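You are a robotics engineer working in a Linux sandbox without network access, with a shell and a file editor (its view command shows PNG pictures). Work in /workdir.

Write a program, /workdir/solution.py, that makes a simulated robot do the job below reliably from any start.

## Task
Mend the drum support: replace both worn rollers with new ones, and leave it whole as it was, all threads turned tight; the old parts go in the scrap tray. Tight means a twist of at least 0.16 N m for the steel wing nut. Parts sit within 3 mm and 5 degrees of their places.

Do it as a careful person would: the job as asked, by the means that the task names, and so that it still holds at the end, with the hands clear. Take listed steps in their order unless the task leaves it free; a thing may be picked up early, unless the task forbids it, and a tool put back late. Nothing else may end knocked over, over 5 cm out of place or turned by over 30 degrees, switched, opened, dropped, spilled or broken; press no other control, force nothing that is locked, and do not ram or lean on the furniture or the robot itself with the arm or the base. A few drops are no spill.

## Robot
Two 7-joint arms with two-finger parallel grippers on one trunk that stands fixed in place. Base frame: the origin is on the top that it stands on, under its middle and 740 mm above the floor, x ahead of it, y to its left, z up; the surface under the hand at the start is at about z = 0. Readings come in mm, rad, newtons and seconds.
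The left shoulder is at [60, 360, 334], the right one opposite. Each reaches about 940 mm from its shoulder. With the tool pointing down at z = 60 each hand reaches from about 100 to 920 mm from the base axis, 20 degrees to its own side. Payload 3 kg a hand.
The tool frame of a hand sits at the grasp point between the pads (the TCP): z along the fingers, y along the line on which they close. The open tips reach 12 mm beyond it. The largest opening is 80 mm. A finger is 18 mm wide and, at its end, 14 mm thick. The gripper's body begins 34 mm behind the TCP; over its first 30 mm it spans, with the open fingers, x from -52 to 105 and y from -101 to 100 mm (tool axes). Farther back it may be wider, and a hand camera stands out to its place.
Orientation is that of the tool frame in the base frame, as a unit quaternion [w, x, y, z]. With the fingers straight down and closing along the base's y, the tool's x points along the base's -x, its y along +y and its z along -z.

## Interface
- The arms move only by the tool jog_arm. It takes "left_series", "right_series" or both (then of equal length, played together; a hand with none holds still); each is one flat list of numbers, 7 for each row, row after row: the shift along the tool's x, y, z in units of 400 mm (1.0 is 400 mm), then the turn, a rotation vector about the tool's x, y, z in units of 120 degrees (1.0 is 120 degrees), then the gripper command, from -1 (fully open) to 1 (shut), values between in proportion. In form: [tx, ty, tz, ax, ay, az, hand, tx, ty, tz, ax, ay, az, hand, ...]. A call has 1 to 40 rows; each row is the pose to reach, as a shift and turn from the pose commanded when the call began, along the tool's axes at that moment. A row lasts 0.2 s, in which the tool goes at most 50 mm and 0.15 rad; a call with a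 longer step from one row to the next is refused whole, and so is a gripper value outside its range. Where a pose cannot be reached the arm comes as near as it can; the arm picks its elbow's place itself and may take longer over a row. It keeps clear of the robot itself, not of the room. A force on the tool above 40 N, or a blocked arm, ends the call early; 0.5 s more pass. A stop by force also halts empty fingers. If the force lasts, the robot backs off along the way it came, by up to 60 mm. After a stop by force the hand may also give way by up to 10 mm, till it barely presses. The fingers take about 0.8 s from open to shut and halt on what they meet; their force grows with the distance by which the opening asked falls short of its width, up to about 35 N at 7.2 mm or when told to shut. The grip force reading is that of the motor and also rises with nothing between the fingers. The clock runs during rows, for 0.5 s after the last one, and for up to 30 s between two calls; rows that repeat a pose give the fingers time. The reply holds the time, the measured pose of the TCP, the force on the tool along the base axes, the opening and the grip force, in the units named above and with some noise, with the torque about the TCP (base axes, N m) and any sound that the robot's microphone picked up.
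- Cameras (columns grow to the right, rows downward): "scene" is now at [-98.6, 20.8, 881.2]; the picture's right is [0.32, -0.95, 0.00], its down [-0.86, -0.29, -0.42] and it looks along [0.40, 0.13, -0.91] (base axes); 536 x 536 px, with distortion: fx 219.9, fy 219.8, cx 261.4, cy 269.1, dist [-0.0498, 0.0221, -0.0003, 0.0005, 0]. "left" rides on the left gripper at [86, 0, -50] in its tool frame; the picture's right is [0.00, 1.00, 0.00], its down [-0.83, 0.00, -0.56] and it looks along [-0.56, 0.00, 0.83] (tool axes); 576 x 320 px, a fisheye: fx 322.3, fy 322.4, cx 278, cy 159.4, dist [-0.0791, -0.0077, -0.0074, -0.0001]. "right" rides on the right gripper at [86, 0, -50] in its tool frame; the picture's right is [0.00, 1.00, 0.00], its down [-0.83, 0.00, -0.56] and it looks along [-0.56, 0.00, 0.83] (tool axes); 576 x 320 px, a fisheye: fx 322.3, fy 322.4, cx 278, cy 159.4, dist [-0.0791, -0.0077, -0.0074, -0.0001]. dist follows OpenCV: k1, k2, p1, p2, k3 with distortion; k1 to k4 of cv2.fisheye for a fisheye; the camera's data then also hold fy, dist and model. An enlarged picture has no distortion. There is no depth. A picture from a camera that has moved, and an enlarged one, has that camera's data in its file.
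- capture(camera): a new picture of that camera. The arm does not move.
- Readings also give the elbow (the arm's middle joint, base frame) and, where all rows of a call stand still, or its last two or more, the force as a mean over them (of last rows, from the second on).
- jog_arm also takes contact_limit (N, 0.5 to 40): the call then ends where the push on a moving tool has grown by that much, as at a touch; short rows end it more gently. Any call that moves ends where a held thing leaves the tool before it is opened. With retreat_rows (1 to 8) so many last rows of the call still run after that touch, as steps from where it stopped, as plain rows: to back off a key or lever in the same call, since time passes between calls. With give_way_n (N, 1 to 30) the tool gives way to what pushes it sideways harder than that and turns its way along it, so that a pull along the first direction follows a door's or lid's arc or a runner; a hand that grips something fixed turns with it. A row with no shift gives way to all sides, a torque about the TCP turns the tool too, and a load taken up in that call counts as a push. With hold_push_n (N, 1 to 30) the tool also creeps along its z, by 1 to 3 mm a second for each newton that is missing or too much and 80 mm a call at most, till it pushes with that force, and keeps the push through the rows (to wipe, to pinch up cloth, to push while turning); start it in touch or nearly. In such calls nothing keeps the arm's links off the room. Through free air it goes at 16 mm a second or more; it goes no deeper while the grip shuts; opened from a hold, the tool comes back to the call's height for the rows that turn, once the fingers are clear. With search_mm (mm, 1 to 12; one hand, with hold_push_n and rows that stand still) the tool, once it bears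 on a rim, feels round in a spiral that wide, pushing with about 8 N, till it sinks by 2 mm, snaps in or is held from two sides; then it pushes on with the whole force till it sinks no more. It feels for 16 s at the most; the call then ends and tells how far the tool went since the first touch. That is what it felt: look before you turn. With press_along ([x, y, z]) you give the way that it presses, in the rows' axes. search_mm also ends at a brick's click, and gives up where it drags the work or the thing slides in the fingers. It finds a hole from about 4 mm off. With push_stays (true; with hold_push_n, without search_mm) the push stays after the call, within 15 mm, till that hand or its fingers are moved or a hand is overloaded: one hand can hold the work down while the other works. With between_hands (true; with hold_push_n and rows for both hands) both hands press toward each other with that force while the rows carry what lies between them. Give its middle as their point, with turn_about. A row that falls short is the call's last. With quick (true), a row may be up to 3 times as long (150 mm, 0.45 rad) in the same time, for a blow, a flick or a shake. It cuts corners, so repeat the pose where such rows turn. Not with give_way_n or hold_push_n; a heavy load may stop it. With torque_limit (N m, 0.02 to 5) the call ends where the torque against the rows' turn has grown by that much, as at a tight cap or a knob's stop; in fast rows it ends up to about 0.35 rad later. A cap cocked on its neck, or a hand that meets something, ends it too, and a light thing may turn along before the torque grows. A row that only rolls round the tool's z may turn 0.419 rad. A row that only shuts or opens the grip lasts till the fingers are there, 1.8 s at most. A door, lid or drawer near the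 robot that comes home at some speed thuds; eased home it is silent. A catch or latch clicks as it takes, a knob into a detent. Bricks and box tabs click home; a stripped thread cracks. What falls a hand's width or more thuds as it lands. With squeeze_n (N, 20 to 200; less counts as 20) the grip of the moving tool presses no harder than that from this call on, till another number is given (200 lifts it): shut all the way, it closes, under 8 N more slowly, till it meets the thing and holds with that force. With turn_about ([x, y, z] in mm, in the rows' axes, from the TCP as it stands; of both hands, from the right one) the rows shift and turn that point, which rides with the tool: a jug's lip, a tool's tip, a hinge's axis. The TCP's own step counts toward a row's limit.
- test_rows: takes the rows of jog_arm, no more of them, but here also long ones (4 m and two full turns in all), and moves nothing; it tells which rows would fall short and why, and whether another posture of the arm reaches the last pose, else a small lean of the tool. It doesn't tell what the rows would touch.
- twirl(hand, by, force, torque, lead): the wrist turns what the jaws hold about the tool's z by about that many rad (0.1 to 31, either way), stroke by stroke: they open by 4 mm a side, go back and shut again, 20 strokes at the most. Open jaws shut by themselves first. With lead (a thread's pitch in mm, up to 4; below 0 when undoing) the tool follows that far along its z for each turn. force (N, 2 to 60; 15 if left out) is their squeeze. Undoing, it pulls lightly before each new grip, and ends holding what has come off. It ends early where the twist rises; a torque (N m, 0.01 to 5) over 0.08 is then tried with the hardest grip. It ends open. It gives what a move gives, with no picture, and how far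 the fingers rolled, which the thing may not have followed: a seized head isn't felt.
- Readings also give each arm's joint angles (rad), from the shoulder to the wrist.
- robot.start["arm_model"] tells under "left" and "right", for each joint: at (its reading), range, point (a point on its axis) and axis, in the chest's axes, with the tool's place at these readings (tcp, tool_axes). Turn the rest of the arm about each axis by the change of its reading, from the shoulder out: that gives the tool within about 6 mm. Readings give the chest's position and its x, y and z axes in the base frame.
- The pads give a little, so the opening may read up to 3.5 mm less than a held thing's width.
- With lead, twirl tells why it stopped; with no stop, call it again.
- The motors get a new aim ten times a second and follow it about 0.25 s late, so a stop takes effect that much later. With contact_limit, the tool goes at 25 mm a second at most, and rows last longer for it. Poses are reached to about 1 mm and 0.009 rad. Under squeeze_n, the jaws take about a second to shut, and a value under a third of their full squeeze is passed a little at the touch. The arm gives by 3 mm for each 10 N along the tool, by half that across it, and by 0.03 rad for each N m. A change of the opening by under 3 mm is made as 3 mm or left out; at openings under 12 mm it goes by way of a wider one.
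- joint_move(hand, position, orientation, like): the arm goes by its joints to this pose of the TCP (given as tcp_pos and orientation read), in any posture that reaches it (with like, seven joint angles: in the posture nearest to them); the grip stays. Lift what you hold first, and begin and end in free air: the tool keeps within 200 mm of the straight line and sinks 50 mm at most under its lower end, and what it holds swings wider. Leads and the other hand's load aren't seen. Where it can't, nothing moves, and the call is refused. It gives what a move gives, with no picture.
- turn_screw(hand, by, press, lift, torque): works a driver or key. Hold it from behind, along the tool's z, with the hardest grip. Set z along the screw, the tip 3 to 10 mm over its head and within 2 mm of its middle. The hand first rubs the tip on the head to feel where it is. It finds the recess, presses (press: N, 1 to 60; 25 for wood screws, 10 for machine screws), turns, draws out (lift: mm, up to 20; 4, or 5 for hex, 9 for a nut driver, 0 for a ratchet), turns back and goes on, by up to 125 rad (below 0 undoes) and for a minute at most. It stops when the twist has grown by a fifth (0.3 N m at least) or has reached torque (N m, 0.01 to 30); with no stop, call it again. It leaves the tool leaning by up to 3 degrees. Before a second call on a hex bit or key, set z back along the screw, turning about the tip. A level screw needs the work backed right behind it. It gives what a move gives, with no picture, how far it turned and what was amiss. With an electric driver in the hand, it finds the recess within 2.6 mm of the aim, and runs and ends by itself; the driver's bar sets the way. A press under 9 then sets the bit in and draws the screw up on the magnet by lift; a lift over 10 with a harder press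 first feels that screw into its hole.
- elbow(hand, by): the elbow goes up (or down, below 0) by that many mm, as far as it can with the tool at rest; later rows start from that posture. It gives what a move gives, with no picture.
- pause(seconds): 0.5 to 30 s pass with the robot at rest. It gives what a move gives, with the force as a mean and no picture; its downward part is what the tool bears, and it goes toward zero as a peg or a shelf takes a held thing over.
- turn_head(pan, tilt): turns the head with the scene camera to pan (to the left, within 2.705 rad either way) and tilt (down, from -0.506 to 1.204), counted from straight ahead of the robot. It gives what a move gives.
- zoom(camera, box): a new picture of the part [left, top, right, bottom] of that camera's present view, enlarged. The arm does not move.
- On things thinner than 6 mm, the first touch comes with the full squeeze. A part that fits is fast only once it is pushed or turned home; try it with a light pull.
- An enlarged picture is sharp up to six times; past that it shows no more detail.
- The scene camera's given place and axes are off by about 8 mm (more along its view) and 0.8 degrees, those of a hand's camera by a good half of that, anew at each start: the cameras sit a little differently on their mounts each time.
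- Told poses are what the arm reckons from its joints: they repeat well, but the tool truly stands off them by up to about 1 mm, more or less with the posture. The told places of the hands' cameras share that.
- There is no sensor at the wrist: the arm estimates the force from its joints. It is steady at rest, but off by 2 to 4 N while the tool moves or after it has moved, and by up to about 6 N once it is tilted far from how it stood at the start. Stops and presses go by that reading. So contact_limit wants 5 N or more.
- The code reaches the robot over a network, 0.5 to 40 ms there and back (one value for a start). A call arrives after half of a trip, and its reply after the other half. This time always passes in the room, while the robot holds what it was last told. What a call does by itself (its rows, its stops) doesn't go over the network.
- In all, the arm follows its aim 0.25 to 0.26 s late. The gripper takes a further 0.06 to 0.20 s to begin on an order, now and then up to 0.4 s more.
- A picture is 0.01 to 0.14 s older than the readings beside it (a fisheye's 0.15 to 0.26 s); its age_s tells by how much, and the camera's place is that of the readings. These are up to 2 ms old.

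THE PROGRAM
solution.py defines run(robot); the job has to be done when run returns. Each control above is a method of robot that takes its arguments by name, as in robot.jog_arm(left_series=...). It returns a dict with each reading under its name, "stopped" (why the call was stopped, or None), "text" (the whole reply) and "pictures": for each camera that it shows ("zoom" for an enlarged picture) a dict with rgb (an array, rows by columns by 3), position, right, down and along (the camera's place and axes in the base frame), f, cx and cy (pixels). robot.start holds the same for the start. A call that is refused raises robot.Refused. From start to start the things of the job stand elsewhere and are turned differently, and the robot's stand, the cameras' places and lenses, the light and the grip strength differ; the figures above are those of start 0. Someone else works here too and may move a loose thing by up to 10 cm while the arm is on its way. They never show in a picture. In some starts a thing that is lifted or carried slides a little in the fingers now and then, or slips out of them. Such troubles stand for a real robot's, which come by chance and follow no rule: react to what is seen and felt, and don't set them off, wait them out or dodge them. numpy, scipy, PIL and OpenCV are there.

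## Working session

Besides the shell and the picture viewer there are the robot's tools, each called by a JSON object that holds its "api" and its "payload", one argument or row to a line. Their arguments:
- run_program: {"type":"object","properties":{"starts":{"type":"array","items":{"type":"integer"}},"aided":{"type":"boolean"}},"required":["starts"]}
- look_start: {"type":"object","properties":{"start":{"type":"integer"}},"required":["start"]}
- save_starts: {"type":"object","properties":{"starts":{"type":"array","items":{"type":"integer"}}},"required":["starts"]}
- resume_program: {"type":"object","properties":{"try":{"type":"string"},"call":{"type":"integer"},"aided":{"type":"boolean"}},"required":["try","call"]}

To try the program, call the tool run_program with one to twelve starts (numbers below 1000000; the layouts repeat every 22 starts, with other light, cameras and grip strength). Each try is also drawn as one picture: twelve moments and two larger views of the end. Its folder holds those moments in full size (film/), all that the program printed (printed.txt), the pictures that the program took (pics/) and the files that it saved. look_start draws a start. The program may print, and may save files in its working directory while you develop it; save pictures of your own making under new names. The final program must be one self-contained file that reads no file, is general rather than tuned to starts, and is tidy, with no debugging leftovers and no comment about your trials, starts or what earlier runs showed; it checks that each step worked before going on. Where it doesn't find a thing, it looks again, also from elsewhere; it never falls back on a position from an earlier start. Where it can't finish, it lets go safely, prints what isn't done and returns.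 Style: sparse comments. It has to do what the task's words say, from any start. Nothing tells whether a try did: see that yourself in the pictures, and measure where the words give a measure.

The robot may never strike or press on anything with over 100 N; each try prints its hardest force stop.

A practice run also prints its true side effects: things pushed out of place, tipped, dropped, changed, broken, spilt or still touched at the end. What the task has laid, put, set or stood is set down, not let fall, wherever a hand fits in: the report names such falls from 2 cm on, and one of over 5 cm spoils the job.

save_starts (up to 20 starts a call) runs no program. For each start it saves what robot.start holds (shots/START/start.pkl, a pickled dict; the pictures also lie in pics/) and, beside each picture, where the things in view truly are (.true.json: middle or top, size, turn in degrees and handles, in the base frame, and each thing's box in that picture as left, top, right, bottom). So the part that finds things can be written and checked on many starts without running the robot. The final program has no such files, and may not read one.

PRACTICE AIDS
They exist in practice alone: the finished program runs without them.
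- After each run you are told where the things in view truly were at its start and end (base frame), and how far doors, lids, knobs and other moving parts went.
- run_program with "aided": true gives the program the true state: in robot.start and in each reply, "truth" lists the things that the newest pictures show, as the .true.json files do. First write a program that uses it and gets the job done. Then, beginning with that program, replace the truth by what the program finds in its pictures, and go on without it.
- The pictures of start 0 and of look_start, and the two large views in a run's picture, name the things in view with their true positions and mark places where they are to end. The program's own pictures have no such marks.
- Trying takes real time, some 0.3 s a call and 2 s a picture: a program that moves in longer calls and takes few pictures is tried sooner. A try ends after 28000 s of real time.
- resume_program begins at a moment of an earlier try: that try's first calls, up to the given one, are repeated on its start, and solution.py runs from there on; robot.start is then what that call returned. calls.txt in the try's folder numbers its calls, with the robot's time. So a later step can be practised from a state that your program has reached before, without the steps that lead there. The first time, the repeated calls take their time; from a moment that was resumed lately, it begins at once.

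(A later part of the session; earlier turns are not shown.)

```bash
cd /workdir && cat src/a_core.py src/b_arms.py
```

```text
"""Mend the drum support: swap its two worn rollers for new ones and put it together again.

Lengths are in mm and angles in rad, in the base frame. A hand's pose is (x, y, z, yaw, lean):
the hand camera looks along yaw, and with lean the hand's body tips that way.
"""
import copy
import math
from collections import namedtuple
from contextlib import suppress
from functools import partial

import cv2
import numpy as np
from scipy.optimize import least_squares
from scipy.spatial.transform import Rotation

PI = math.pi
UP = np.array([0.0, 0.0, 1.0])
HALF_SPAN = 90.0
PLATE_TOP = 18.0
STUD_TOP = 96.7
THREAD_PITCH = 1.5
CRUISE = 135.0
FLAT = PI / 8  # between a nut's wings and the flats of its hub
LEANS = (-0.35, 0.8)  # as far as the hand can lean just above the table


class Trouble(Exception):
    """The job cannot go on."""


class Setback(Trouble):
    """A step failed in a way that another attempt may mend."""


def wrap(angle, period=2 * PI):
    return (angle + period / 2) % period - period / 2


def unit(vectors):
    return vectors / (np.linalg.norm(vectors, axis=-1, keepdims=True) + 1e-12)


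def heading(yaw):
    yaw = np.asarray(yaw, float)
    return np.stack([np.cos(yaw), np.sin(yaw), np.zeros_like(yaw)], -1)


def spin(yaw):
    return np.stack([heading(yaw), heading(np.asarray(yaw) + PI / 2), np.broadcast_to(UP, heading(yaw).shape)], -1)


def rotation(vector):
    return Rotation.from_rotvec(vector).as_matrix()


def tool_axes(pose):
    pose = np.asarray(pose, float)
    ahead, side = heading(pose[..., 3]), heading(pose[..., 3] + PI / 2)
    c, s = np.cos(pose[..., 4:5]), np.sin(pose[..., 4:5])
    return np.stack([s * UP - c * ahead, side, -s * ahead - c * UP], -1)


def at_height(pose, z):
    pose = np.array(pose, float)
    pose[..., 2] = z
    return pose


def hover(pose):
    """Where the hand waits before it goes down to the pose."""
    z = np.asarray(pose)[..., 2]
    return at_height(pose, np.where(z < CRUISE, np.maximum(CRUISE, z + 38), z))


def flat_distance(a, b):
    return np.linalg.norm(np.asarray(a)[..., :2] - np.asarray(b)[..., :2], axis=-1)


def stride(a, b, step, turn):
    return max(np.linalg.norm(b[:3] - a[:3]) / step, np.linalg.norm(b[3:] - a[3:]) / turn)


def between(a, b, step, turn):
    count = max(1, math.ceil(stride(a, b, step, turn) - 1e-6))
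    return a + (b - a) * np.linspace(0, 1, count + 1)[1:, None]


def grid(*axes):
    return np.stack(np.meshgrid(*axes, indexing="ij"), -1).reshape(-1, len(axes))


def span(limit, step):
    return np.arange(-(limit // step), limit // step + 1) * float(step)


# ---------------------------------------------------------------- solids, as distance functions

def prism(centre, z0, z1, half=(0.0, 0.0), yaw=0.0, radius=0.0):
    """An upright box, grown sideways by radius."""
    c, s = math.cos(yaw), math.sin(yaw)

    def distance(points):
        x, y, z = points[..., 0] - centre[0], points[..., 1] - centre[1], points[..., 2]
        x, y = np.abs(c * x + s * y) - half[0], np.abs(c * y - s * x) - half[1]
        return corner(corner(x, y) - radius, np.maximum(z - z1, z0 - z))
    return distance


def corner(a, b):
    return np.sqrt(np.maximum(a, 0) ** 2 + np.maximum(b, 0) ** 2) + np.minimum(np.maximum(a, b), 0)


def tube(inner, outer, z0, z1):
    def distance(points):
        r, z = np.sqrt(points[..., 0] ** 2 + points[..., 1] ** 2), points[..., 2]
        return corner(np.maximum(inner - r, r - outer), np.maximum(z0 - z, z - z1))
    return distance


def rod(a, b, radius):
    a, b = np.array(a, float), np.array(b, float)

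    def distance(points):
        t = np.clip((points - a) @ (b - a) / max((b - a) @ (b - a), 1e-9), 0, 1)
        return np.linalg.norm(points - a - t[..., None] * (b - a), axis=-1) - radius
    return distance


def union(*solids):
    return lambda points: np.min([solid(points) for solid in solids], 0)


def placed(solid, place, axes=np.eye(3)):
    place, axes = np.array(place, float), np.array(axes)
    return lambda points: solid((points - place) @ axes)


def clearance(solids, points, radii=0.0):
    """The least gap between the solids and each set of points, up to 100 mm."""
    gap = np.full(points.shape[:-2], 100.0)
    if points.size:
        low, high = points.reshape(-1, 3).min(0), points.reshape(-1, 3).max(0)
        for solid in solids:
            if solid((low + high) / 2) < np.linalg.norm(high - low) / 2 + radii + 100:
                gap = np.minimum(gap, solid(points).min(-1) - radii)
    return gap


def unblocked(solid, points, eye, steps):
    return solid(points[..., None, :] + unit(eye - points)[..., None, :] * steps[:, None]).min(-1) > -0.25


def shell(x, y, z, step):
    """Points on the surface of a box."""
    axes = [np.linspace(lo, hi, math.ceil((hi - lo) / step) + 1) for lo, hi in (x, y, z)]
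    points = grid(*axes)
    return points[((points == points.min(0)) | (points == points.max(0))).any(1)]


# The boxes of the hand's body and camera in the tool's frame, each with how coarsely it may be sampled.
HAND_BOXES = [((-19, 19), (-101, 101), (-50, -34), 1), ((-26, 26), (-102, 102), (-95, -65), 2.5),
              ((-36, 36), (-105, 105), (-160, -95), 2.5), ((-52, -26), (-17, 17), (-90, -44), 1),
              ((74, 110), (-14, 14), (-88, -46), 1.5), ((30, 74), (-14, 14), (-90, -74), 2)]
HAND_BODY = union(*(prism((sum(x) / 2, 0), *z, (np.ptp(x) / 2, y[1])) for x, y, z, _ in HAND_BOXES))


def hand_points(opening, step):
    """Points on the hand, in the tool's frame, for one opening or for each of several."""
    finger = np.vstack([shell((-9, 9), (0, 14), (-8, 12), step * 0.7),
                        shell((-10, 10), (9, 20), (-18, -18), step),
                        shell((-10, 10), (13, 27), (-34, -28), step)])
    points = np.vstack([finger, finger * (1, -1, 1), *(shell(x, y, z, step * coarse) for x, y, z, coarse in HAND_BOXES)])
    travel = np.zeros_like(points)
    travel[:2 * len(finger), 1] = np.repeat([0.5, -0.5], len(finger))
    return points + np.multiply.outer(opening, travel)


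def hand_solid(opening):
    """What of the hand stands in its own camera's way."""
    h = opening / 2
    side = union(prism((0, h + 8), -9, 12.5, (9.5, 8)), prism((0, h + 17), -36, -9, (11, 12)),
                 prism((0, 0), -70, -33, (20, 102)))
    return lambda points: side(np.where((False, True, False), np.abs(points), points))


def trunk_solids():
    solids = [prism((0, 0), 0, 55, radius=50), prism((20, 0), 45, 98, (52, 30)),
              prism((-70, 0), 0, 200, (65, 40)), rod((-15, 0, 90), (-100, 0, 850), 34)]
    for y in (-360, 360):
        solids += [prism((30, y), 0, 30, (105, 100)), prism((60, y), 0, 400, radius=75)]
    return solids


# ---------------------------------------------------------------- shapes

class Shape:
    """A thing in its own frame: its solid, and the edges that it shows, as points with tangents."""

    def __init__(self, solid, lines, walls=(), step=2.0):
        """lines are chains of corners; walls are upright cylinders, each (radius, z0, z1)."""
        self.solid, self.lines, self.walls = solid, lines, walls
        points, tangents = [], []
        for line in lines:
            sides = np.diff(line, axis=0)
            run = np.concatenate([[0], np.linalg.norm(sides, axis=1).cumsum()])
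            count = max(1, round(run[-1] / step))
            marks = (np.arange(count) + 0.5) * run[-1] / count
            side = np.searchsorted(run, marks) - 1
            tangents.append(unit(sides)[side])
            points.append(line[side] + tangents[-1] * (marks - run[side])[:, None])
        self.points = np.vstack(points)
        self.flanks = np.array([(radius, z, side) for radius, z0, z1 in walls for side in (-1, 1)
                                for z in np.arange(z0 + step / 2, z1, step)]).reshape(-1, 3)
        self.tangents = np.vstack([*tangents, np.tile(UP, (len(self.flanks), 1))])
        self.middle = UP * (self.points[:, 2].min() + self.points[:, 2].max()) / 2
        self.radius = np.linalg.norm(self.points - self.middle, axis=1).max()
        self.steps = np.geomspace(1, 1.5 * np.ptp(self.points[:, 2]) + 5, 12 + int(self.radius / 6))

    def core(self):
        """Points inside the outer half of the solid."""
        points = np.random.default_rng(0).uniform(self.points.min(0), self.points.max(0), (1500, 3))
        points = points[self.solid(points) < -1]
        return points[np.argsort(-np.hypot(points[:, 0], points[:, 1]))[:len(points) // 2]][::3]

    def edges(self, eyes):
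        """For each place of the eye: the edge points, and which of them the shape itself does not hide."""
        radius, z, side = self.flanks.T
        away = np.maximum(np.hypot(eyes[:, :1], eyes[:, 1:2]), 1e-6)
        angles = np.arctan2(eyes[:, 1:2], eyes[:, :1]) + side * np.arccos(np.minimum(radius / away, 1))
        points = np.concatenate([np.tile(self.points, (len(eyes), 1, 1)),
                                 heading(angles) * radius[:, None] + UP * z[:, None]], 1)
        return points, unblocked(self.solid, points, eyes[:, None], self.steps)


def rings(radii, heights):
    return [heading(np.linspace(0, 2 * PI, 61)) * radius + UP * z for radius in radii for z in heights]


def rectangles(x, y, heights, rounding=0.01):
    angles = (np.arange(4)[:, None] + np.linspace(0.001, 0.999, 5)).ravel()[np.r_[:20, 0]] * PI / 2
    line = heading(angles) * rounding + np.sign(heading(angles)) * (x - rounding, y - rounding, 0)
    return [line + UP * z for z in heights]


def nut_shape():
    profile = np.array([(9, 3.2), (14.8, 5.5), (20.5, 11), (21.4, 19), (18.4, 22), (13.2, 21.1), (9.6, 11.1), (7.3, 4.4), (9, 3.2)])
    outward = unit(np.diff(profile, axis=0)[:, ::-1] * (1, -1))

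    def wings(points):
        flat = np.stack([np.abs(points[..., 0]), points[..., 2]], -1)
        return corner((flat @ outward.T - (profile[1:] * outward).sum(1)).max(-1), np.abs(points[..., 1]) - 1.9)
    faces = [np.insert(profile * (x, 1), 1, y, 1) for x in (-1, 1) for y in (-1.9, 1.9)]
    return Shape(union(tube(5.3, 11, 0, 10.3), wings), rings((5.3, 11), (0, 10.3)) + faces, [(11, 0, 10.3)])


def bar_shape():
    holes = [ring + (x, 0, 0) for ring in rings([7], (0, 5)) for x in (-HALF_SPAN, HALF_SPAN)]
    rib = [np.array([(-38.5, y, 5), (-38.5, y, 20), (38.5, y, 20), (38.5, y, 5)]) for y in (-3, 3)]
    solid = union(prism((0, 0), 0, 5, (112, 14)), prism((0, 0), 0, 20, (38.5, 3)))
    return Shape(solid, rectangles(112, 14, (0, 5)) + rectangles(38.5, 3, [5]) + holes + rib, step=3)


def roller_shape():
    solid = union(tube(21.4, 29, 5, 25), tube(6.7, 29, 9, 21), tube(6.7, 13, 0, 30))
    return Shape(solid, rings((21.4, 29), (5, 25)) + rings((6.7, 13), (0, 30)), [(29, 5, 25)], step=3)


def sleeve_shape():
    return Shape(tube(6.6, 10.5, 0, 18), rings((6.6, 10.5), (0, 18)), [(10.5, 0, 18)], step=1.5)


# grip: height of the TCP over the part's foot; seat: height of that foot on the support.
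Kind = namedtuple("Kind", "name shape tint reach height grip width opening lean seat round")
NUT = Kind("wing nut", nut_shape(), "steel", 22.0, 22.0, 14.5, 19.7, 48.0, 0.0, 81.0, False)
BAR = Kind("tie bar", bar_shape(), "blue", 113.0, 20.0, 19.0, 5.8, 24.0, 0.0, 76.0, False)
SLEEVE = Kind("sleeve", sleeve_shape(), "brass", 10.5, 18.0, 15.0, 20.3, 42.0, 0.0, 58.0, True)
WORN = Kind("worn roller", roller_shape(), "brown", 29.0, 30.0, 23.0, 57.4, 74.0, math.radians(38), 28.0, True)
NEW = WORN._replace(name="new roller", tint="black")


def upright(kind):
    return kind._replace(lean=0.0) if kind.lean else kind


def stack_shape():
    """One end of the whole support, about its post, with x pointing outward."""
    layers = [(kind.shape, UP * kind.seat - (HALF_SPAN * (kind is BAR), 0, 0)) for kind in (WORN, SLEEVE, BAR, NUT)]
    lines = [line + place for shape, place in layers for line in shape.lines] + rings([4], [STUD_TOP])
    walls = [(radius, z0 + place[2], z1 + place[2]) for shape, place in layers for radius, z0, z1 in shape.walls]
    solid = union(tube(-9, 5, 0, STUD_TOP), *(placed(shape.solid, place) for shape, place in layers))
    stack = Shape(solid, lines, walls, step=3)
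    near = np.concatenate([stack.points[:, 0] > -50, np.ones(len(stack.flanks), bool)])
    stack.points, stack.tangents, stack.radius = stack.points[near[:len(stack.points)]], stack.tangents[near], 62.0
    return stack


# ---------------------------------------------------------------- things

class Part:
    def __init__(self, kind, place, yaw=0.0, post=None):
        """place is the middle of its foot; post is where it sits on the support, if it does."""
        self.kind, self.post, self.lost, self.done = kind, post, False, False
        self.stand(place, yaw)

    def stand(self, place, yaw):
        self.place, self.axes = np.array(place, float), spin(yaw)

    def lay(self, place, axes):
        """Take that pose, or the one that looks the same and is nearer to upright and to the old yaw."""
        if self.kind.round and axes[2, 2] < 0:
            place, axes = place + axes[:, 2] * self.kind.height, axes * (1, -1, -1)
        if axes[:, 0] @ self.axes[:, 0] < 0:
            axes = axes * (-1, -1, 1)
        self.place, self.axes = np.array(place, float), axes

    @property
    def yaw(self):
        return math.atan2(self.axes[1, 0], self.axes[0, 0])

    @property
    def standing(self):
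        return self.axes[2, 2] > math.cos(0.04 if self.kind is BAR else 0.12)

    @property
    def crest(self):
        """The direction that a lean of the hand can turn upright; the bar can only be levelled along its length."""
        return unit(UP - self.axes[:, 0] * self.axes[2, 0]) if self.kind is BAR else self.axes[:, 2]

    @property
    def centre(self):
        return self.place + self.axes @ self.kind.shape.middle

    def solid(self):
        return placed(self.kind.shape.solid, self.place, self.axes)

    def points(self):
        return self.place + self.kind.shape.points @ self.axes.T


class Support:
    def __init__(self, centre, yaw):
        """The idler pulley lies to the left of yaw."""
        self.centre, self.yaw = np.array([centre[0], centre[1], 0.0]), yaw

    def post(self, index):
        """Posts are 0 and 1; 0.5 is the middle between them."""
        return self.centre + heading(self.yaw) * HALF_SPAN * (2 * index - 1)

    def tips(self):
        """Points on the axes of the posts, which are thin enough to pass between the points of the hand."""
        return np.array([self.post(i) + UP * (STUD_TOP - depth) for i in (0, 1) for depth in (4, 14, 24, 34)])

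    def solids(self):
        side = heading(self.yaw + PI / 2)
        return [prism(self.centre + 17 * side, 0, PLATE_TOP, (130, 55), self.yaw),
                prism(self.centre + 17 * side, 0, 7, (152, 12), self.yaw),
                prism(self.centre + 45 * side, 26, 48, radius=22), prism(self.centre + 45 * side, 0, 59, radius=11),
                prism(self.post(0), 0, STUD_TOP, radius=5), prism(self.post(1), 0, STUD_TOP, radius=5)]


class Tray:
    FLOOR, RIM = 4.0, 35.0
    SHAPE = Shape(prism((0, 0), 0, 1), rectangles(88, 58, [RIM], 14) + rectangles(82.5, 52.5, [RIM], 9), step=4)

    def __init__(self, centre, yaw):
        self.centre, self.yaw = np.array([centre[0], centre[1], 0.0]), yaw

    def solid(self):
        outer = prism(self.centre, 0, self.RIM, (76, 46), self.yaw, 12)
        inner = prism(self.centre, -99, 999, (72, 42), self.yaw, 6)
        return lambda points: np.maximum(outer(points), -inner(points))

    def holds(self, place):
        return bool((np.abs((place - self.centre) @ spin(self.yaw)) < (70, 40, self.RIM)).all())


class Leaflet:
    WIDTH, DEPTH, HEIGHT, SLOPE = 420.0, 193.0, 265.0, math.radians(28)

    def __init__(self, foot, yaw):
        """foot is the middle of the sheet's lower edge; the sheet leans back to the left of yaw."""
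        self.foot, self.yaw = np.array([foot[0], foot[1], 0.0]), yaw

    def points(self):
        sheet = on_sheet(np.linspace(-215, 215, 12), np.linspace(0, 300, 8))
        return self.foot + np.vstack([sheet, grid([-210, 210], [self.DEPTH], [0])]) @ spin(self.yaw).T

    def solid(self):
        back = heading(self.yaw + PI / 2)
        box = prism(self.foot + back * self.DEPTH / 2, 0, self.HEIGHT, (self.WIDTH / 2, self.DEPTH / 2), self.yaw, 10)
        front = UP * math.sin(self.SLOPE) - back * math.cos(self.SLOPE)
        return lambda points: np.maximum(box(points), (points - self.foot) @ front - 10)


def on_sheet(across, up):
    """Points of the leaflet's sheet, in the leaflet's frame."""
    return grid(across, up) @ [(1, 0, 0), (0, math.sin(Leaflet.SLOPE), math.cos(Leaflet.SLOPE))]


# ---------------------------------------------------------------- arms

class Chain:
    """Kinematics of one arm, for many poses at once."""

    def __init__(self, model, chest):
        self.rest, self.limits = np.array(model["at"]), np.array(model["range"])
        self.pivots = np.array(model["point"]) + chest
        self.axes = np.array(model["axis"]) / np.linalg.norm(model["axis"], axis=1)[:, None]
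        self.tcp, self.tool = np.array(model["tcp"]) + chest, np.array(model["tool_axes"]).T
        self.shoulder = self.pivots[0]
        self.senses = np.sign(self.axes[[0, 6], 2])

    def forward(self, joints):
        turn, shift = np.tile(np.eye(3), (len(joints), 1, 1)), np.zeros((len(joints), 3))
        pivots, axes = [], []
        for i, (pivot, axis) in enumerate(zip(self.pivots, self.axes)):
            pivots.append(turn @ pivot + shift)
            axes.append(turn @ axis)
            k = np.cross(np.eye(3), axis)
            angle = (joints[:, i] - self.rest[i])[:, None, None]
            turn = turn @ (np.eye(3) + np.sin(angle) * k + (1 - np.cos(angle)) * (k @ k))
            shift = pivots[-1] - turn @ pivot
        return turn @ self.tcp + shift, turn @ self.tool, np.stack(pivots, 1), np.stack(axes, 1)

    def azimuth(self, points):
        return np.arctan2(points[..., 1] - self.shoulder[1], points[..., 0] - self.shoulder[0])

    def yaw_of(self, joints):
        return joints[[0, 6]] @ self.senses

    def joints_for(self, poses):
        """Joint angles with the elbow upright, and which of the poses they do reach."""
        goal, axes = poses[:, :3], tool_axes(poses)
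        azimuth = self.azimuth(goal - 200 * axes[..., 2])
        joints = np.tile([0.0, 0.3, 0.0, 2.2, 0.0, 0.6, 0.0], (len(poses), 1))
        joints[:, 0], joints[:, 6] = azimuth * self.senses[0], (poses[:, 3] - azimuth) * self.senses[1]
        free = [0, 1, 3, 4, 5, 6]
        for _ in range(14):
            tcp, tool, pivots, hinges = self.forward(joints)
            twist = np.cross(tool.swapaxes(1, 2), axes.swapaxes(1, 2)).sum(1) / 2
            error = np.hstack([(goal - tcp) / 300, twist])
            reached = np.abs(error).max(1) < 0.003
            if reached.all():
                break
            jacobian = np.concatenate([np.cross(hinges, tcp[:, None] - pivots) / 300, hinges], 2)[:, free]
            step = np.linalg.solve(jacobian @ jacobian.swapaxes(1, 2) + 1e-3 * np.eye(6), jacobian @ error[..., None])
            joints[:, free] += step[..., 0] / np.maximum(1, np.abs(step).max(1) / 0.5)
        return joints, reached

    def solve(self, poses):
        """For each pose, the room left in the tightest joint and the middles of balls that cover the links."""
        joints, reached = self.joints_for(poses)
        room = np.minimum(joints - self.limits[:, 0], self.limits[:, 1] - joints)
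        room[:, 3] = np.minimum(2 * room[:, 3], joints[:, 3] - 0.85)
        return np.where(reached, room.min(1), -1.0), self.balls(joints)

    def balls(self, joints):
        tcp, tool, pivots, hinges = self.forward(joints)
        forearm = pivots[:, 3, None] + (pivots[:, 4] - pivots[:, 3])[:, None] * np.linspace(0, 1, 7)[:, None]
        across = 68 * hinges[:, 5, None]
        neck = tcp[:, None] - tool[:, None, :, 2] * np.array([150, 195, 235])[:, None]
        return np.concatenate([forearm, forearm[:, 4:] + across, forearm[:, 4:] - across, neck], 1)


class Arm:
    def __init__(self, robot, name):
        self.robot, self.name = robot, name
        self.chain = Chain(robot.start["arm_model"][name], np.array(robot.start["chest position"]))
        self.load, self.load_place, self.load_axes = None, np.zeros(3), np.eye(3)
        self.support, self.parked = None, False  # the support is where this arm's own camera found it
        self.read(robot.start)
        self.resync()
        self.opening = self.width

    def read(self, reply):
        w, x, y, z = reply[self.name + "_orientation"]
        self.tcp = np.array(reply[self.name + "_tcp_pos"], float)
        self.axes = Rotation.from_quat([x, y, z, w]).as_matrix()
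        self.joints = np.array(reply[self.name + "_joint angles"], float)
        self.width = reply[self.name + "_gripper_width"]
        self.stopped = reply.get("stopped")

    def resync(self):
        """Take the measured pose for the commanded one, as the robot does after a stop."""
        near = self.chain.yaw_of(self.joints)
        yaw = near + wrap(math.atan2(self.axes[1, 1], self.axes[0, 1]) - PI / 2 - near)
        self.pose = np.array([*self.tcp, yaw, math.asin(self.axes[2, 0])])
        self.aim, self.aim_axes = self.tcp.copy(), self.axes.copy()

    @property
    def tilt(self):
        """A sideways tilt, which only a stop can leave and no pose expresses."""
        return abs(self.aim_axes[2, 1])

    def trim(self):
        """In free air, draw the reckoned command toward the readings."""
        error, twist = self.tcp - self.aim, Rotation.from_matrix(self.axes @ self.aim_axes.T).as_rotvec()
        if np.linalg.norm(error) > 1.8 or np.linalg.norm(twist) > 0.025:
            return self.resync()
        self.aim, self.aim_axes = self.aim + 0.3 * error, rotation(0.25 * twist) @ self.aim_axes

    def series(self, poses, openings):
        shifts = (poses[:, :3] - self.aim) @ self.aim_axes / 400
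        turns = Rotation.from_matrix(self.aim_axes.T @ tool_axes(poses)).as_rotvec()
        for before, turn in zip(turns, turns[1:]):
            if np.linalg.norm(turn - before) > PI:
                turn *= 1 - 2 * PI / np.linalg.norm(turn)
        grips = np.clip(1 - np.broadcast_to(openings, len(poses)) / 40, -1, 1)
        rows = np.column_stack([shifts, turns / (2 * PI / 3), grips])
        lead = np.linspace(rows[0] * (np.arange(7) == 6), rows[0], 2 + int(self.tilt / 0.04))[1:-1]
        return {self.name + "_series": np.vstack([lead, rows]).ravel().tolist()}

    def play(self, poses, openings, **options):
        """One jog through the poses. True if it ran to its end."""
        poses = np.array(poses, float)
        self.opening = float(np.ravel(openings)[-1])
        try:
            reply = self.robot.jog_arm(**self.series(poses, openings), **options)
        except self.robot.Refused as refusal:
            self.resync()
            raise Setback(f"the {self.name} arm refused a move: {refusal}") from None
        self.read(reply)
        if "out of reach" in reply["text"]:
            self.resync()
            raise Setback(f"the {self.name} arm fell short of a pose")
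        if self.stopped and "on the row's line" in self.stopped:
            way = poses[-1, :3] - self.aim
            self.aim = self.aim + way * ((self.tcp - self.aim) @ way) / max(way @ way, 1e-9)
            self.pose = np.array([*self.aim, *poses[-1, 3:]])
            self.aim_axes = tool_axes(self.pose)
        elif self.stopped or "hold_push_n" in options:
            self.resync()
        else:
            self.pose, self.aim, self.aim_axes = poses[-1], poses[-1, :3].copy(), tool_axes(poses[-1])
        if self.load and self.opening == 0 and self.width < 2.5:
            part, self.load = self.load, None
            part.place, part.post, part.lost = self.tcp * (1, 1, 0), None, True
            raise Setback(f"the {part.kind.name} slipped out of the {self.name} hand")
        return not self.stopped

    def move(self, *goals, opening=None, step=35.0, turn=0.12, rest=0, **options):
        """Go through the goals on straight lines. True if nothing stopped the hand."""
        stops = [self.pose, *(np.array(goal, float) for goal in goals)]
        if self.tilt > 0.025 and not self.play([self.pose], self.opening):
            return False
        rows = np.vstack([between(a, b, step, turn) for a, b in zip(stops, stops[1:])] + [stops[-1]] * rest)
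        while len(rows):
            wide = np.linalg.norm(rows[:40, 3:] - self.pose[3:], axis=1) > 3.0
            count = wide.argmax() if wide.any() else len(wide)
            if not self.play(rows[:count], self.opening if opening is None else opening, **options):
                return False
            rows = rows[count:]
        return True

    def grip(self, opening):
        self.move(self.pose, opening=opening)

    def attach(self, part):
        self.load = part
        self.load_place, self.load_axes = (part.place - self.aim) @ self.aim_axes, self.aim_axes.T @ part.axes

    def carried(self, pose):
        """The place and axes of the load with the hand at that pose."""
        axes = tool_axes(pose)
        return pose[:3] + axes @ self.load_place, axes @ self.load_axes

    def load_points(self):
        """In the tool's frame."""
        return self.load_place + self.load.kind.shape.points @ self.load_axes.T

    def feel_down(self, z, step=2.0, limit=5.0):
        """Lower the hand to z. True if it touched something on the way."""
        return not self.move(at_height(self.pose, z), step=step, contact_limit=limit)

    def in_reach(self, goals):
        stops = [self.pose, *goals]
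        rows = np.vstack([between(a, b, 150, 1.0) for a, b in zip(stops, stops[1:])])[:40]
        try:
            text = self.robot.test_rows(**self.series(rows, self.opening))["text"]
        except self.robot.Refused:
            return True
        return "fall short" not in text

    def raise_elbow(self):
        if abs(self.joints[2]) > 0.3:
            try:
                self.read(self.robot.elbow(hand=self.name, by=200))
            except self.robot.Refused:
                return
            self.trim()

    def solids(self):
        tcp, tool, pivots, _ = (value[0] for value in self.chain.forward(self.joints[None]))
        return [rod(pivots[0], pivots[0], 135), rod(pivots[0], pivots[3], 80), rod(pivots[3], pivots[4], 70),
                rod(tcp - 200 * tool[:, 2], tcp - 70 * tool[:, 2], 110)]
```

```bash
cd /workdir && cat src/b_plan.py src/e_job.py
```

```text
# ---------------------------------------------------------------- planning

class OutOfReach(Setback):
    """This arm has no clear way to the pose."""


class Room:
    """What is known of the table, and the ways for the arms among the things on it."""

    def __init__(self, arms):
        self.arms = arms
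        self.support = self.tray = self.leaflet = None
        self.parts, self.trunk = [], trunk_solids()
        self.ground = np.zeros((0, 4))  # x, y, bare radius, distance from the table's edge
        self.snags = {arm: [] for arm in arms}  # poses that the hand was stopped short of
        self.random = np.random.default_rng(0)

    def other(self, arm):
        return self.arms[1 - self.arms.index(arm)]

    def mounted(self):
        return [part for part in self.parts if part.post is not None]

    def resting(self, ignore=()):
        """The parts that are at a known place."""
        return [part for part in self.parts if not (part.lost or part in ignore or part in [arm.load for arm in self.arms])]

    def solids(self, ignore=()):
        things = [*self.resting(ignore), self.tray, self.leaflet]
        return self.support.solids() + [thing.solid() for thing in things if thing and thing not in ignore]

    def move_tray(self, tray):
        for part in self.parts:
            if self.tray.holds(part.centre):
                part.place = tray.centre + spin(wrap(tray.yaw - self.tray.yaw, PI)) @ (part.place - self.tray.centre)
        self.tray = tray

    def check(self, arm, poses, body, solids):
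        """Joint room and least gap for each pose."""
        room, balls = arm.chain.solve(poses)
        gap = np.full(len(poses), -99.0)
        live = room > 0
        if live.any():
            tcp, axes, balls = poses[live, None, :3], tool_axes(poses[live]), balls[live]
            points = tcp + (body[live] if body.ndim == 3 else body) @ axes.swapaxes(1, 2)
            gap[live] = np.min([clearance(solids + self.trunk, points), clearance(solids, balls, 68),
                                clearance([HAND_BODY], (self.support.tips() - tcp) @ axes, 5), clearance(self.trunk, balls, 15)], 0)
        return room, gap

    def rank(self, arm, poses, opening, ignore=(), bonus=0.0, need=1.5):
        """The poses that the hand can come down to, best first. Their rows may have further columns."""
        solids = self.solids(ignore)
        room, gap = self.check(arm, poses, hand_points(opening, 9), solids)
        for snag in self.snags[arm]:
            near = (np.abs(poses[:, :5] - snag) < (10, 10, 10, 0.35, 0.2)).all(1)
            gap[near] = np.minimum(gap[near], 5) - 2
        score = np.broadcast_to(bonus, len(poses)) - 1.5 * np.abs(poses[:, 3] - arm.pose[3])
        keep = (room > 0.06) & (gap > need)
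        poses, room, gap, score = poses[keep], room[keep], gap[keep], score[keep]
        if not len(poses):
            return poses
        room_above, gap_above = self.check(arm, hover(poses), hand_points(np.max(opening), 25), solids)
        room = np.minimum(room, room_above)
        score = score + 3 * np.minimum(gap, 8) + 0.5 * np.minimum(gap, 30) + 0.3 * np.minimum(gap_above, 40)
        order = np.argsort(-score - 40 * np.minimum(room, 0.4))
        return poses[order][((room > 0.06) & (gap_above > 8))[order]]

    def way_gap(self, body, stops, ignore=()):
        """The least gap of points that ride with the tool, on the way through the stops."""
        poses = np.vstack([between(a, b, 6, 0.1) for a, b in zip(stops, stops[1:])])
        return clearance(self.solids(ignore), poses[:, None, :3] + body @ tool_axes(poses).swapaxes(1, 2)).min()

    def routes(self, arm, goal):
        """Clear ways from where the hand is to the goal, short ones first."""
        body = hand_points(arm.opening, 30)
        if arm.load:
            body = np.vstack([body, arm.load_points()])
        start, ends, partner = arm.pose, np.array([arm.pose, goal]), union(*self.other(arm).solids())
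        # The robot itself keeps the arms apart, so a way need only be about as far from the other as its ends are.
        slack = max(0, 45 - self.check(arm, ends, body, [partner])[1].min())
        check = partial(self.check, arm, body=body, solids=[*self.solids(), lambda points: partner(points) + slack])
        room, gap = check(ends)
        gap[room <= 0] = 10

        def clear(*goals):
            stops = [start, *goals]
            poses = np.vstack([between(a, b, 25, 0.2) for a, b in zip(stops, stops[1:])])
            rooms, gaps = check(poses)
            need = (gap - 3 + 0.1 * np.linalg.norm(poses[:, None, :3] - ends[:, :3], axis=2)).min(1)
            tight = ~((rooms > 0.02) & (gaps > np.minimum(need, 25)))
            return not tight[0 if room[0] > 0.02 else min(3, len(poses) - 1):].any()

        if clear(goal):
            yield [goal]
        for spread in (0.5, 1.0, 2.0):
            vias = start + (goal - start) * self.random.random((150, 5))
            vias += self.random.normal(size=(150, 5)) * (110, 110, 70, 0.3, 0) * spread
            vias[:, 2] = np.clip(vias[:, 2], min(start[2], goal[2]), 560)
            rooms, gaps = check(vias)
            vias = vias[(rooms > 0.15) & (gaps > 35)]
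            for via in sorted(vias, key=lambda via: stride(start, via, 1, 0.01) + stride(via, goal, 1, 0.01))[:25]:
                if clear(via, goal):
                    yield [via, goal]
        for z in (330, 420):
            high = [at_height(start, max(z, start[2])), at_height(goal, max(z, goal[2])), goal]
            if clear(*high):
                yield high

    def travel(self, arm, poses, opening=None):
        """Bring the hand over the first of the poses that the robot can reach, and return that pose."""
        if arm.pose[2] < CRUISE - 3:
            arm.move(hover(arm.pose), step=20)
        arm.raise_elbow()
        tried = []
        for pose in poses:
            if len(tried) == 8:
                break
            if any(stride(pose, other, 15, 0.3) < 1 for other in tried):
                continue
            tried.append(pose)
            for _, goals in zip(range(2), self.routes(arm, hover(pose))):
                if arm.in_reach([*goals, pose]):
                    arm.parked = False
                    if not arm.move(*goals, opening=opening, rest=2):
                        raise Setback(f"the {arm.name} arm was stopped on its way: {arm.stopped}")
                    arm.trim()
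                    return np.array(pose)
        raise OutOfReach(f"the {arm.name} arm finds no way to its next place")

    def park(self, arm):
        """Lift the hand out of the other's way and out of the head's sight."""
        if arm.parked:
            return
        spots = self.ground[np.abs(flat_distance(self.ground, arm.chain.shoulder) - 385) < 25]
        apart = np.minimum(flat_distance(spots, self.support.centre), flat_distance(spots, self.other(arm).chain.shoulder))
        azimuth = arm.chain.azimuth(spots)
        order = np.argsort(-apart - 6 * np.minimum(spots[:, 3], 170) + 900 * np.maximum(np.abs(azimuth) - 1, 0))
        poses = np.column_stack([spots[:, :2], np.full(len(spots), 500), azimuth, np.zeros(len(spots))])
        self.travel(arm, poses[order])
        arm.parked = True

    def engage(self, arm):
        self.park(self.other(arm))

    def bare_spots(self, outline, arms):
        """Places on the table that these arms reach and where the outline has room, best first."""
        spots = self.ground[(self.ground[:, 2] > 30) & (self.ground[:, 3] > 90)]
        strain = {arm: np.abs(flat_distance(spots, arm.chain.shoulder) - 550) - 175 for arm in self.arms}
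        worst = np.max([strain[arm] for arm in arms], 0)
        shared = np.max(list(strain.values()), 0)[worst < 80] < 0
        places, worst = spots[worst < 80, :3] * (1, 1, 0), worst[worst < 80]
        outlines = places[:, None] + outline
        space = clearance(self.solids() + self.trunk, outlines)
        if self.leaflet:
            space = np.minimum(space, clearance([self.leaflet.solid()], outlines) - 40)
        score = 5 * np.minimum(space, 60) - flat_distance(places, self.support.centre) - 80 * shared - 6 * np.maximum(worst, 0)
        chosen = []
        for i in np.argsort(-score):
            if space[i] > 18 and len(chosen) < 50 and all(flat_distance(places[i], place) > 30 for place in chosen):
                under = self.ground[flat_distance(outlines[i, :, None], self.ground).argmin(1)]
                if under[:, 2].min() > 0 and under[:, 3].min() > 45:
                    chosen.append(places[i])
        return chosen


def stances(place, kind, yaws=None):
    """Poses of the hand in which it holds a standing part of that kind with its foot at place."""
    yaws = np.arange(-5.0, 5.0, PI / 24) if yaws is None else np.array(yaws, float)
    points = place + UP * kind.grip + heading(yaws) * 3 * kind.lean
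    return np.column_stack([points, yaws, np.full(len(yaws), kind.lean)])


def footing(pose, kind):
    """The place that a stance belongs to."""
    return pose[:3] - UP * kind.grip - heading(pose[3]) * 3 * pose[4]


def outlooks(point, height, ahead):
    """Poses in which the hand's camera sees the point, best from so far ahead; and how far each is off that."""
    yaw, back, side = grid(np.arange(-5.0, 5.0, PI / 8), [0, 25, 50], [-60, -30, 0, 30, 60]).T
    places = at_height(point, height) - heading(yaw) * (ahead + back)[:, None] - heading(yaw + PI / 2) * side[:, None]
    return np.column_stack([places, yaw, 0 * yaw]), np.hypot(back, side)


def turns_of(yaws, period):
    """The yaws that equal one of those but for the period."""
    yaws = np.add.outer(wrap(np.array(yaws), period), period * np.arange(-3, 4)).ravel()
    return yaws[np.abs(yaws) < 5.2]


def righting(part, yaw, lean):
    """The lean that brings a held part nearest to upright, and the tilt that is then left."""
    turn = np.arctan2(-heading(yaw) @ part.crest, part.crest[2])
    if part.kind.round:
        turn = min(turn, turn - np.sign(turn) * PI, key=lambda turn: abs(lean + turn - np.clip(lean + turn, *LEANS)))
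    elif part.kind is NUT and abs(turn) > 1.85:
        turn -= np.sign(turn) * PI / 2  # too far for one go: first onto the side of its hub
    end = np.clip(lean + turn, *LEANS)
    return end, abs(lean + turn - end)


def rough_grips(part):
    """Ways to take a part however it lies: rows of pose, opening and merit."""
    kind, axis, points = part.kind, part.crest, part.points()
    if kind is BAR:
        anchors = grid([0, -25, 25], [0], [15 if part.axes[2, 2] > 0.3 else 8])
        yaws = np.array([part.yaw])
    else:
        anchors = grid([0], [0], [6, 15] if kind is NUT else [kind.height / 2, kind.height - 2.5][:1 + part.standing])
        yaws = (part.yaw + FLAT if part.standing else math.atan2(axis[1], axis[0])) + np.arange(12) * PI / 12
    sweep = grid([-7, 0, 7], span(44, 1), [-4, 2, 9])
    solid, floor, rows = part.solid(), max(points[:, 2].min(), 0), []
    for yaw, lean in grid(wrap(np.concatenate([yaws, yaws + PI])), [LEANS[0], 0, 0.3, 0.6, LEANS[1]]):
        axes = tool_axes([0, 0, 0, yaw, lean])
        side = axes[:, 1]
        skew = abs(axis @ side)
        merit = -40 * righting(part, yaw, lean)[1] - 150 * min(skew, 0.3) - 200 * skew * (1 - skew) - 4 * abs(lean)
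        if kind is NUT:
            merit -= 20 * max(abs(math.sin(2 * math.acos(min(abs(part.axes[:, 0] @ side), 1)))) - 0.7, 0)
        for anchor, depth in [(anchor, depth) for anchor in anchors for depth in (4, 8)]:
            tcp = part.place + part.axes @ anchor - depth * axes[:, 2]
            tcp[2] = max(tcp[2], floor + 2 + 12 * math.cos(lean) + 9 * abs(math.sin(lean)))
            inside = sweep[solid(tcp + sweep @ axes.T) < 0.3, 1]
            if len(inside) > 8:
                width = np.ptp(inside) + 1
                short = 0 if kind is BAR else np.ptp(points @ side) - width
                for spare in (18, 8):
                    rows += [(*(tcp + side * (inside.min() + inside.max()) / 2), each, lean, min(width + spare, 80),
                              merit - 2 * min(short, 8) - 2 * depth - 0.1 * abs(anchor[0]) - 0.5 * anchor[2]) for each in turns_of([yaw], 2 * PI)]
    return np.array(rows).reshape(-1, 7)


# ---------------------------------------------------------------- the job

Step = namedtuple("Step", "text action")


class Job:
    def __init__(self, robot):
        self.room = Room([Arm(robot, "left"), Arm(robot, "right")])
        self.eyes = Eyes(robot, self.room)
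        self.hands = Hands(self.room, self.eyes)
        self.worker, self.checked = None, False
        self.worn, self.fittings = [], []

    def prepare(self):
        room, eyes = self.room, self.eyes
        eyes.survey()
        far, near = sorted(room.arms, key=lambda arm: -flat_distance(room.support.centre, arm.chain.shoulder))
        eyes.first_look(far)
        eyes.gauge(far)
        eyes.align(far.support)
        yaws = eyes.gauge(near)
        support = room.support = near.support
        nuts = [Part(NUT, support.post(i) + UP * NUT.seat, yaws[i], i) for i in (0, 1)]
        bar = Part(BAR, support.centre + UP * BAR.seat, support.yaw, 0.5)
        sleeves, self.worn = ([Part(kind, support.post(i) + UP * kind.seat, 0.0, i) for i in (0, 1)] for kind in (SLEEVE, WORN))
        new = [Part(NEW, place) for place in eyes.rollers]
        room.parts = [*nuts, bar, *sleeves, *self.worn, *new]
        self.fittings = [*zip(new, (0, 1)), *zip(sleeves, (0, 1)), (bar, 0.5), *zip(nuts, (0, 1))]
        eyes.visit_tray()
        self.worker = max(room.arms, key=lambda arm: self.fitness(arm, new))

    def fitness(self, arm, new):
        """How much of the job this arm can do alone."""
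        hands, posts = self.hands, [self.room.support.post(i) for i in (0, 1)]
        turns = min(np.ptp(hands.roll_range(arm, post)) for post in posts) > 1.25 * PI
        reaches = sum(hands.can_take(arm, part, NEW) for part in new) + 2 * (len(hands.tray_poses(arm, upright(WORN))) > 0)
        return 100 * turns + reaches - flat_distance(np.array(posts), arm.chain.shoulder).max() / 300

    def taker(self, part):
        """The arm that is to put the part in its place, and the way in which it holds it."""
        if part.kind is not WORN:
            return self.worker, part.kind
        ways = [(arm, WORN._replace(lean=lean)) for lean in (0.0, 0.42) for arm in (self.worker, self.room.other(self.worker))]
        return next((way for way in ways if len(self.hands.tray_poses(*way))), ways[0])

    # ---- steps

    def remove(self, part):
        taker = self.taker(part)
        self.hands.take(self.worker, part, part.kind)
        self.hands.set_aside(self.worker, [taker])

    def shift(self, part, depth=0):
        """Move a loose part to where its taker can have it, turning it toward upright."""
        hands, taker = self.hands, self.taker(part)
        arms = taker[0], self.room.other(taker[0])
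        for arm in arms:
            for kind in (upright(part.kind), part.kind):
                if hands.can_take(arm, part, kind):
                    hands.take(arm, part, kind)
                    return hands.set_aside(arm, [taker])
        on_side = part.kind is BAR and part.axes[2, 2] < 0.3 and part.points()[:, 2].max() < 33
        if on_side and any(hands.tip_back(arm, part) for arm in arms):
            return self.eyes.inspect(part, part.centre, 16)
        for arm in arms:
            if hands.take_rough(arm, part):
                hands.set_aside(arm, [taker])
                part.lost = True
                return self.eyes.inspect(part, part.centre, 16)
        if part.kind is WORN and self.room.tray.holds(part.centre):
            part.done = True
        else:
            self.make_room(part, depth)

    def make_room(self, part, depth):
        """Move away what keeps the hands from a part."""
        room = self.room
        near = [other for other in room.resting([part]) if other.solid()(part.points()).min() < 70]
        mounted = sorted(room.mounted(), key=lambda other: -other.place[2])
        groups = [[other] for other in near if other.post is None and depth < 2] + [near + mounted] * bool(set(near) & set(mounted))
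        for group in groups:
            if any(next(self.hands.rough_ways(arm, part, group), None) for arm in room.arms):
                return self.remove(mounted[0]) if len(group) > 1 else self.shift(group[0], depth + 1)
        raise Trouble(f"no hand can get at the {part.kind.name}")

    def scrap(self, part):
        arm, kind = self.taker(part)
        if not self.hands.can_take(arm, part, kind):
            return self.shift(part)
        self.hands.take(arm, part, kind)
        self.hands.into_tray(arm, kind)

    def fit(self, part, post):
        hands, arm, kind = self.hands, self.worker, part.kind
        if not hands.can_take(arm, part, kind):
            arm, there = self.room.other(arm), Part(kind, self.room.support.post(post) + UP * kind.seat, 0.0, post)
            if not (kind is NEW and hands.can_take(arm, part, kind) and hands.can_take(arm, there, kind)):
                return self.shift(part)
        hands.take(arm, part, kind)
        if kind is NUT:
            hands.screw_on(arm, part, post)
        else:
            hands.put_on(arm, part, post)

    def check(self):
        """Look over the finished work."""
        room, eyes = self.room, self.eyes
        if not (eyes.whole(self.worker) or eyes.whole(room.other(self.worker))):
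            raise Trouble("the support does not look as it should")
        for part in self.worn:
            arm = eyes.visit_tray()
            if part.standing and not eyes.spot(arm, part, 12):
                eyes.find(part)
            part.done = room.tray.holds(part.centre)
        self.checked = all(part.done for part in self.worn)

    def steps(self):
        """What is still to do, in its order."""
        room = self.room
        for part in room.parts:
            if part.lost:
                yield Step(f"find the {part.kind.name}", partial(self.eyes.find, part))
            elif part.post is None and not part.done and (part.place[2] > 1 or not part.standing):
                yield Step(f"stand the {part.kind.name} on the table", partial(self.shift, part))
        lowest = min([part.place[2] for part in room.mounted() if not part.done], default=np.inf)
        for part in sorted(room.mounted(), key=lambda part: -part.place[2]):
            if not part.done or part.place[2] > lowest + 3:
                yield Step(f"take off the {part.kind.name}", partial(self.remove, part))
        for part in self.worn:
            if not part.done:
                yield Step("put the worn roller in the scrap tray", partial(self.scrap, part))
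        for part, post in self.fittings:
            if not part.done:
                yield Step(f"fit the {part.kind.name}", partial(self.fit, part, post))
        if not self.checked:
            yield Step("check the work", self.check)

    def work(self):
        self.prepare()
        setbacks = 0
        for _ in range(70):
            step = next(self.steps(), None)
            if step is None:
                return
            print("Next:", step.text)
            try:
                step.action()
            except Setback as setback:
                print("Setback:", setback)
                setbacks += 1
                if setbacks == 14:
                    break
                for arm in self.room.arms * 2:
                    with suppress(Setback):
                        self.hands.free(arm)
        raise Trouble("too much has gone wrong")

    def withdraw(self):
        for action in (self.hands.free, self.room.park):
            for arm in self.room.arms:
                try:
                    action(arm)
                except Trouble as trouble:
                    print("While withdrawing:", trouble)


def run(robot):
    job = Job(robot)
    try:
        job.work()
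        print("The drum support is mended.")
    except (Trouble, robot.Refused) as trouble:
        print(f"Stopped: {trouble}.")
        print("Not done:", "; ".join(step.text for step in job.steps()) if job.fittings else "the whole job")
    if job.room.support:
        job.withdraw()
```

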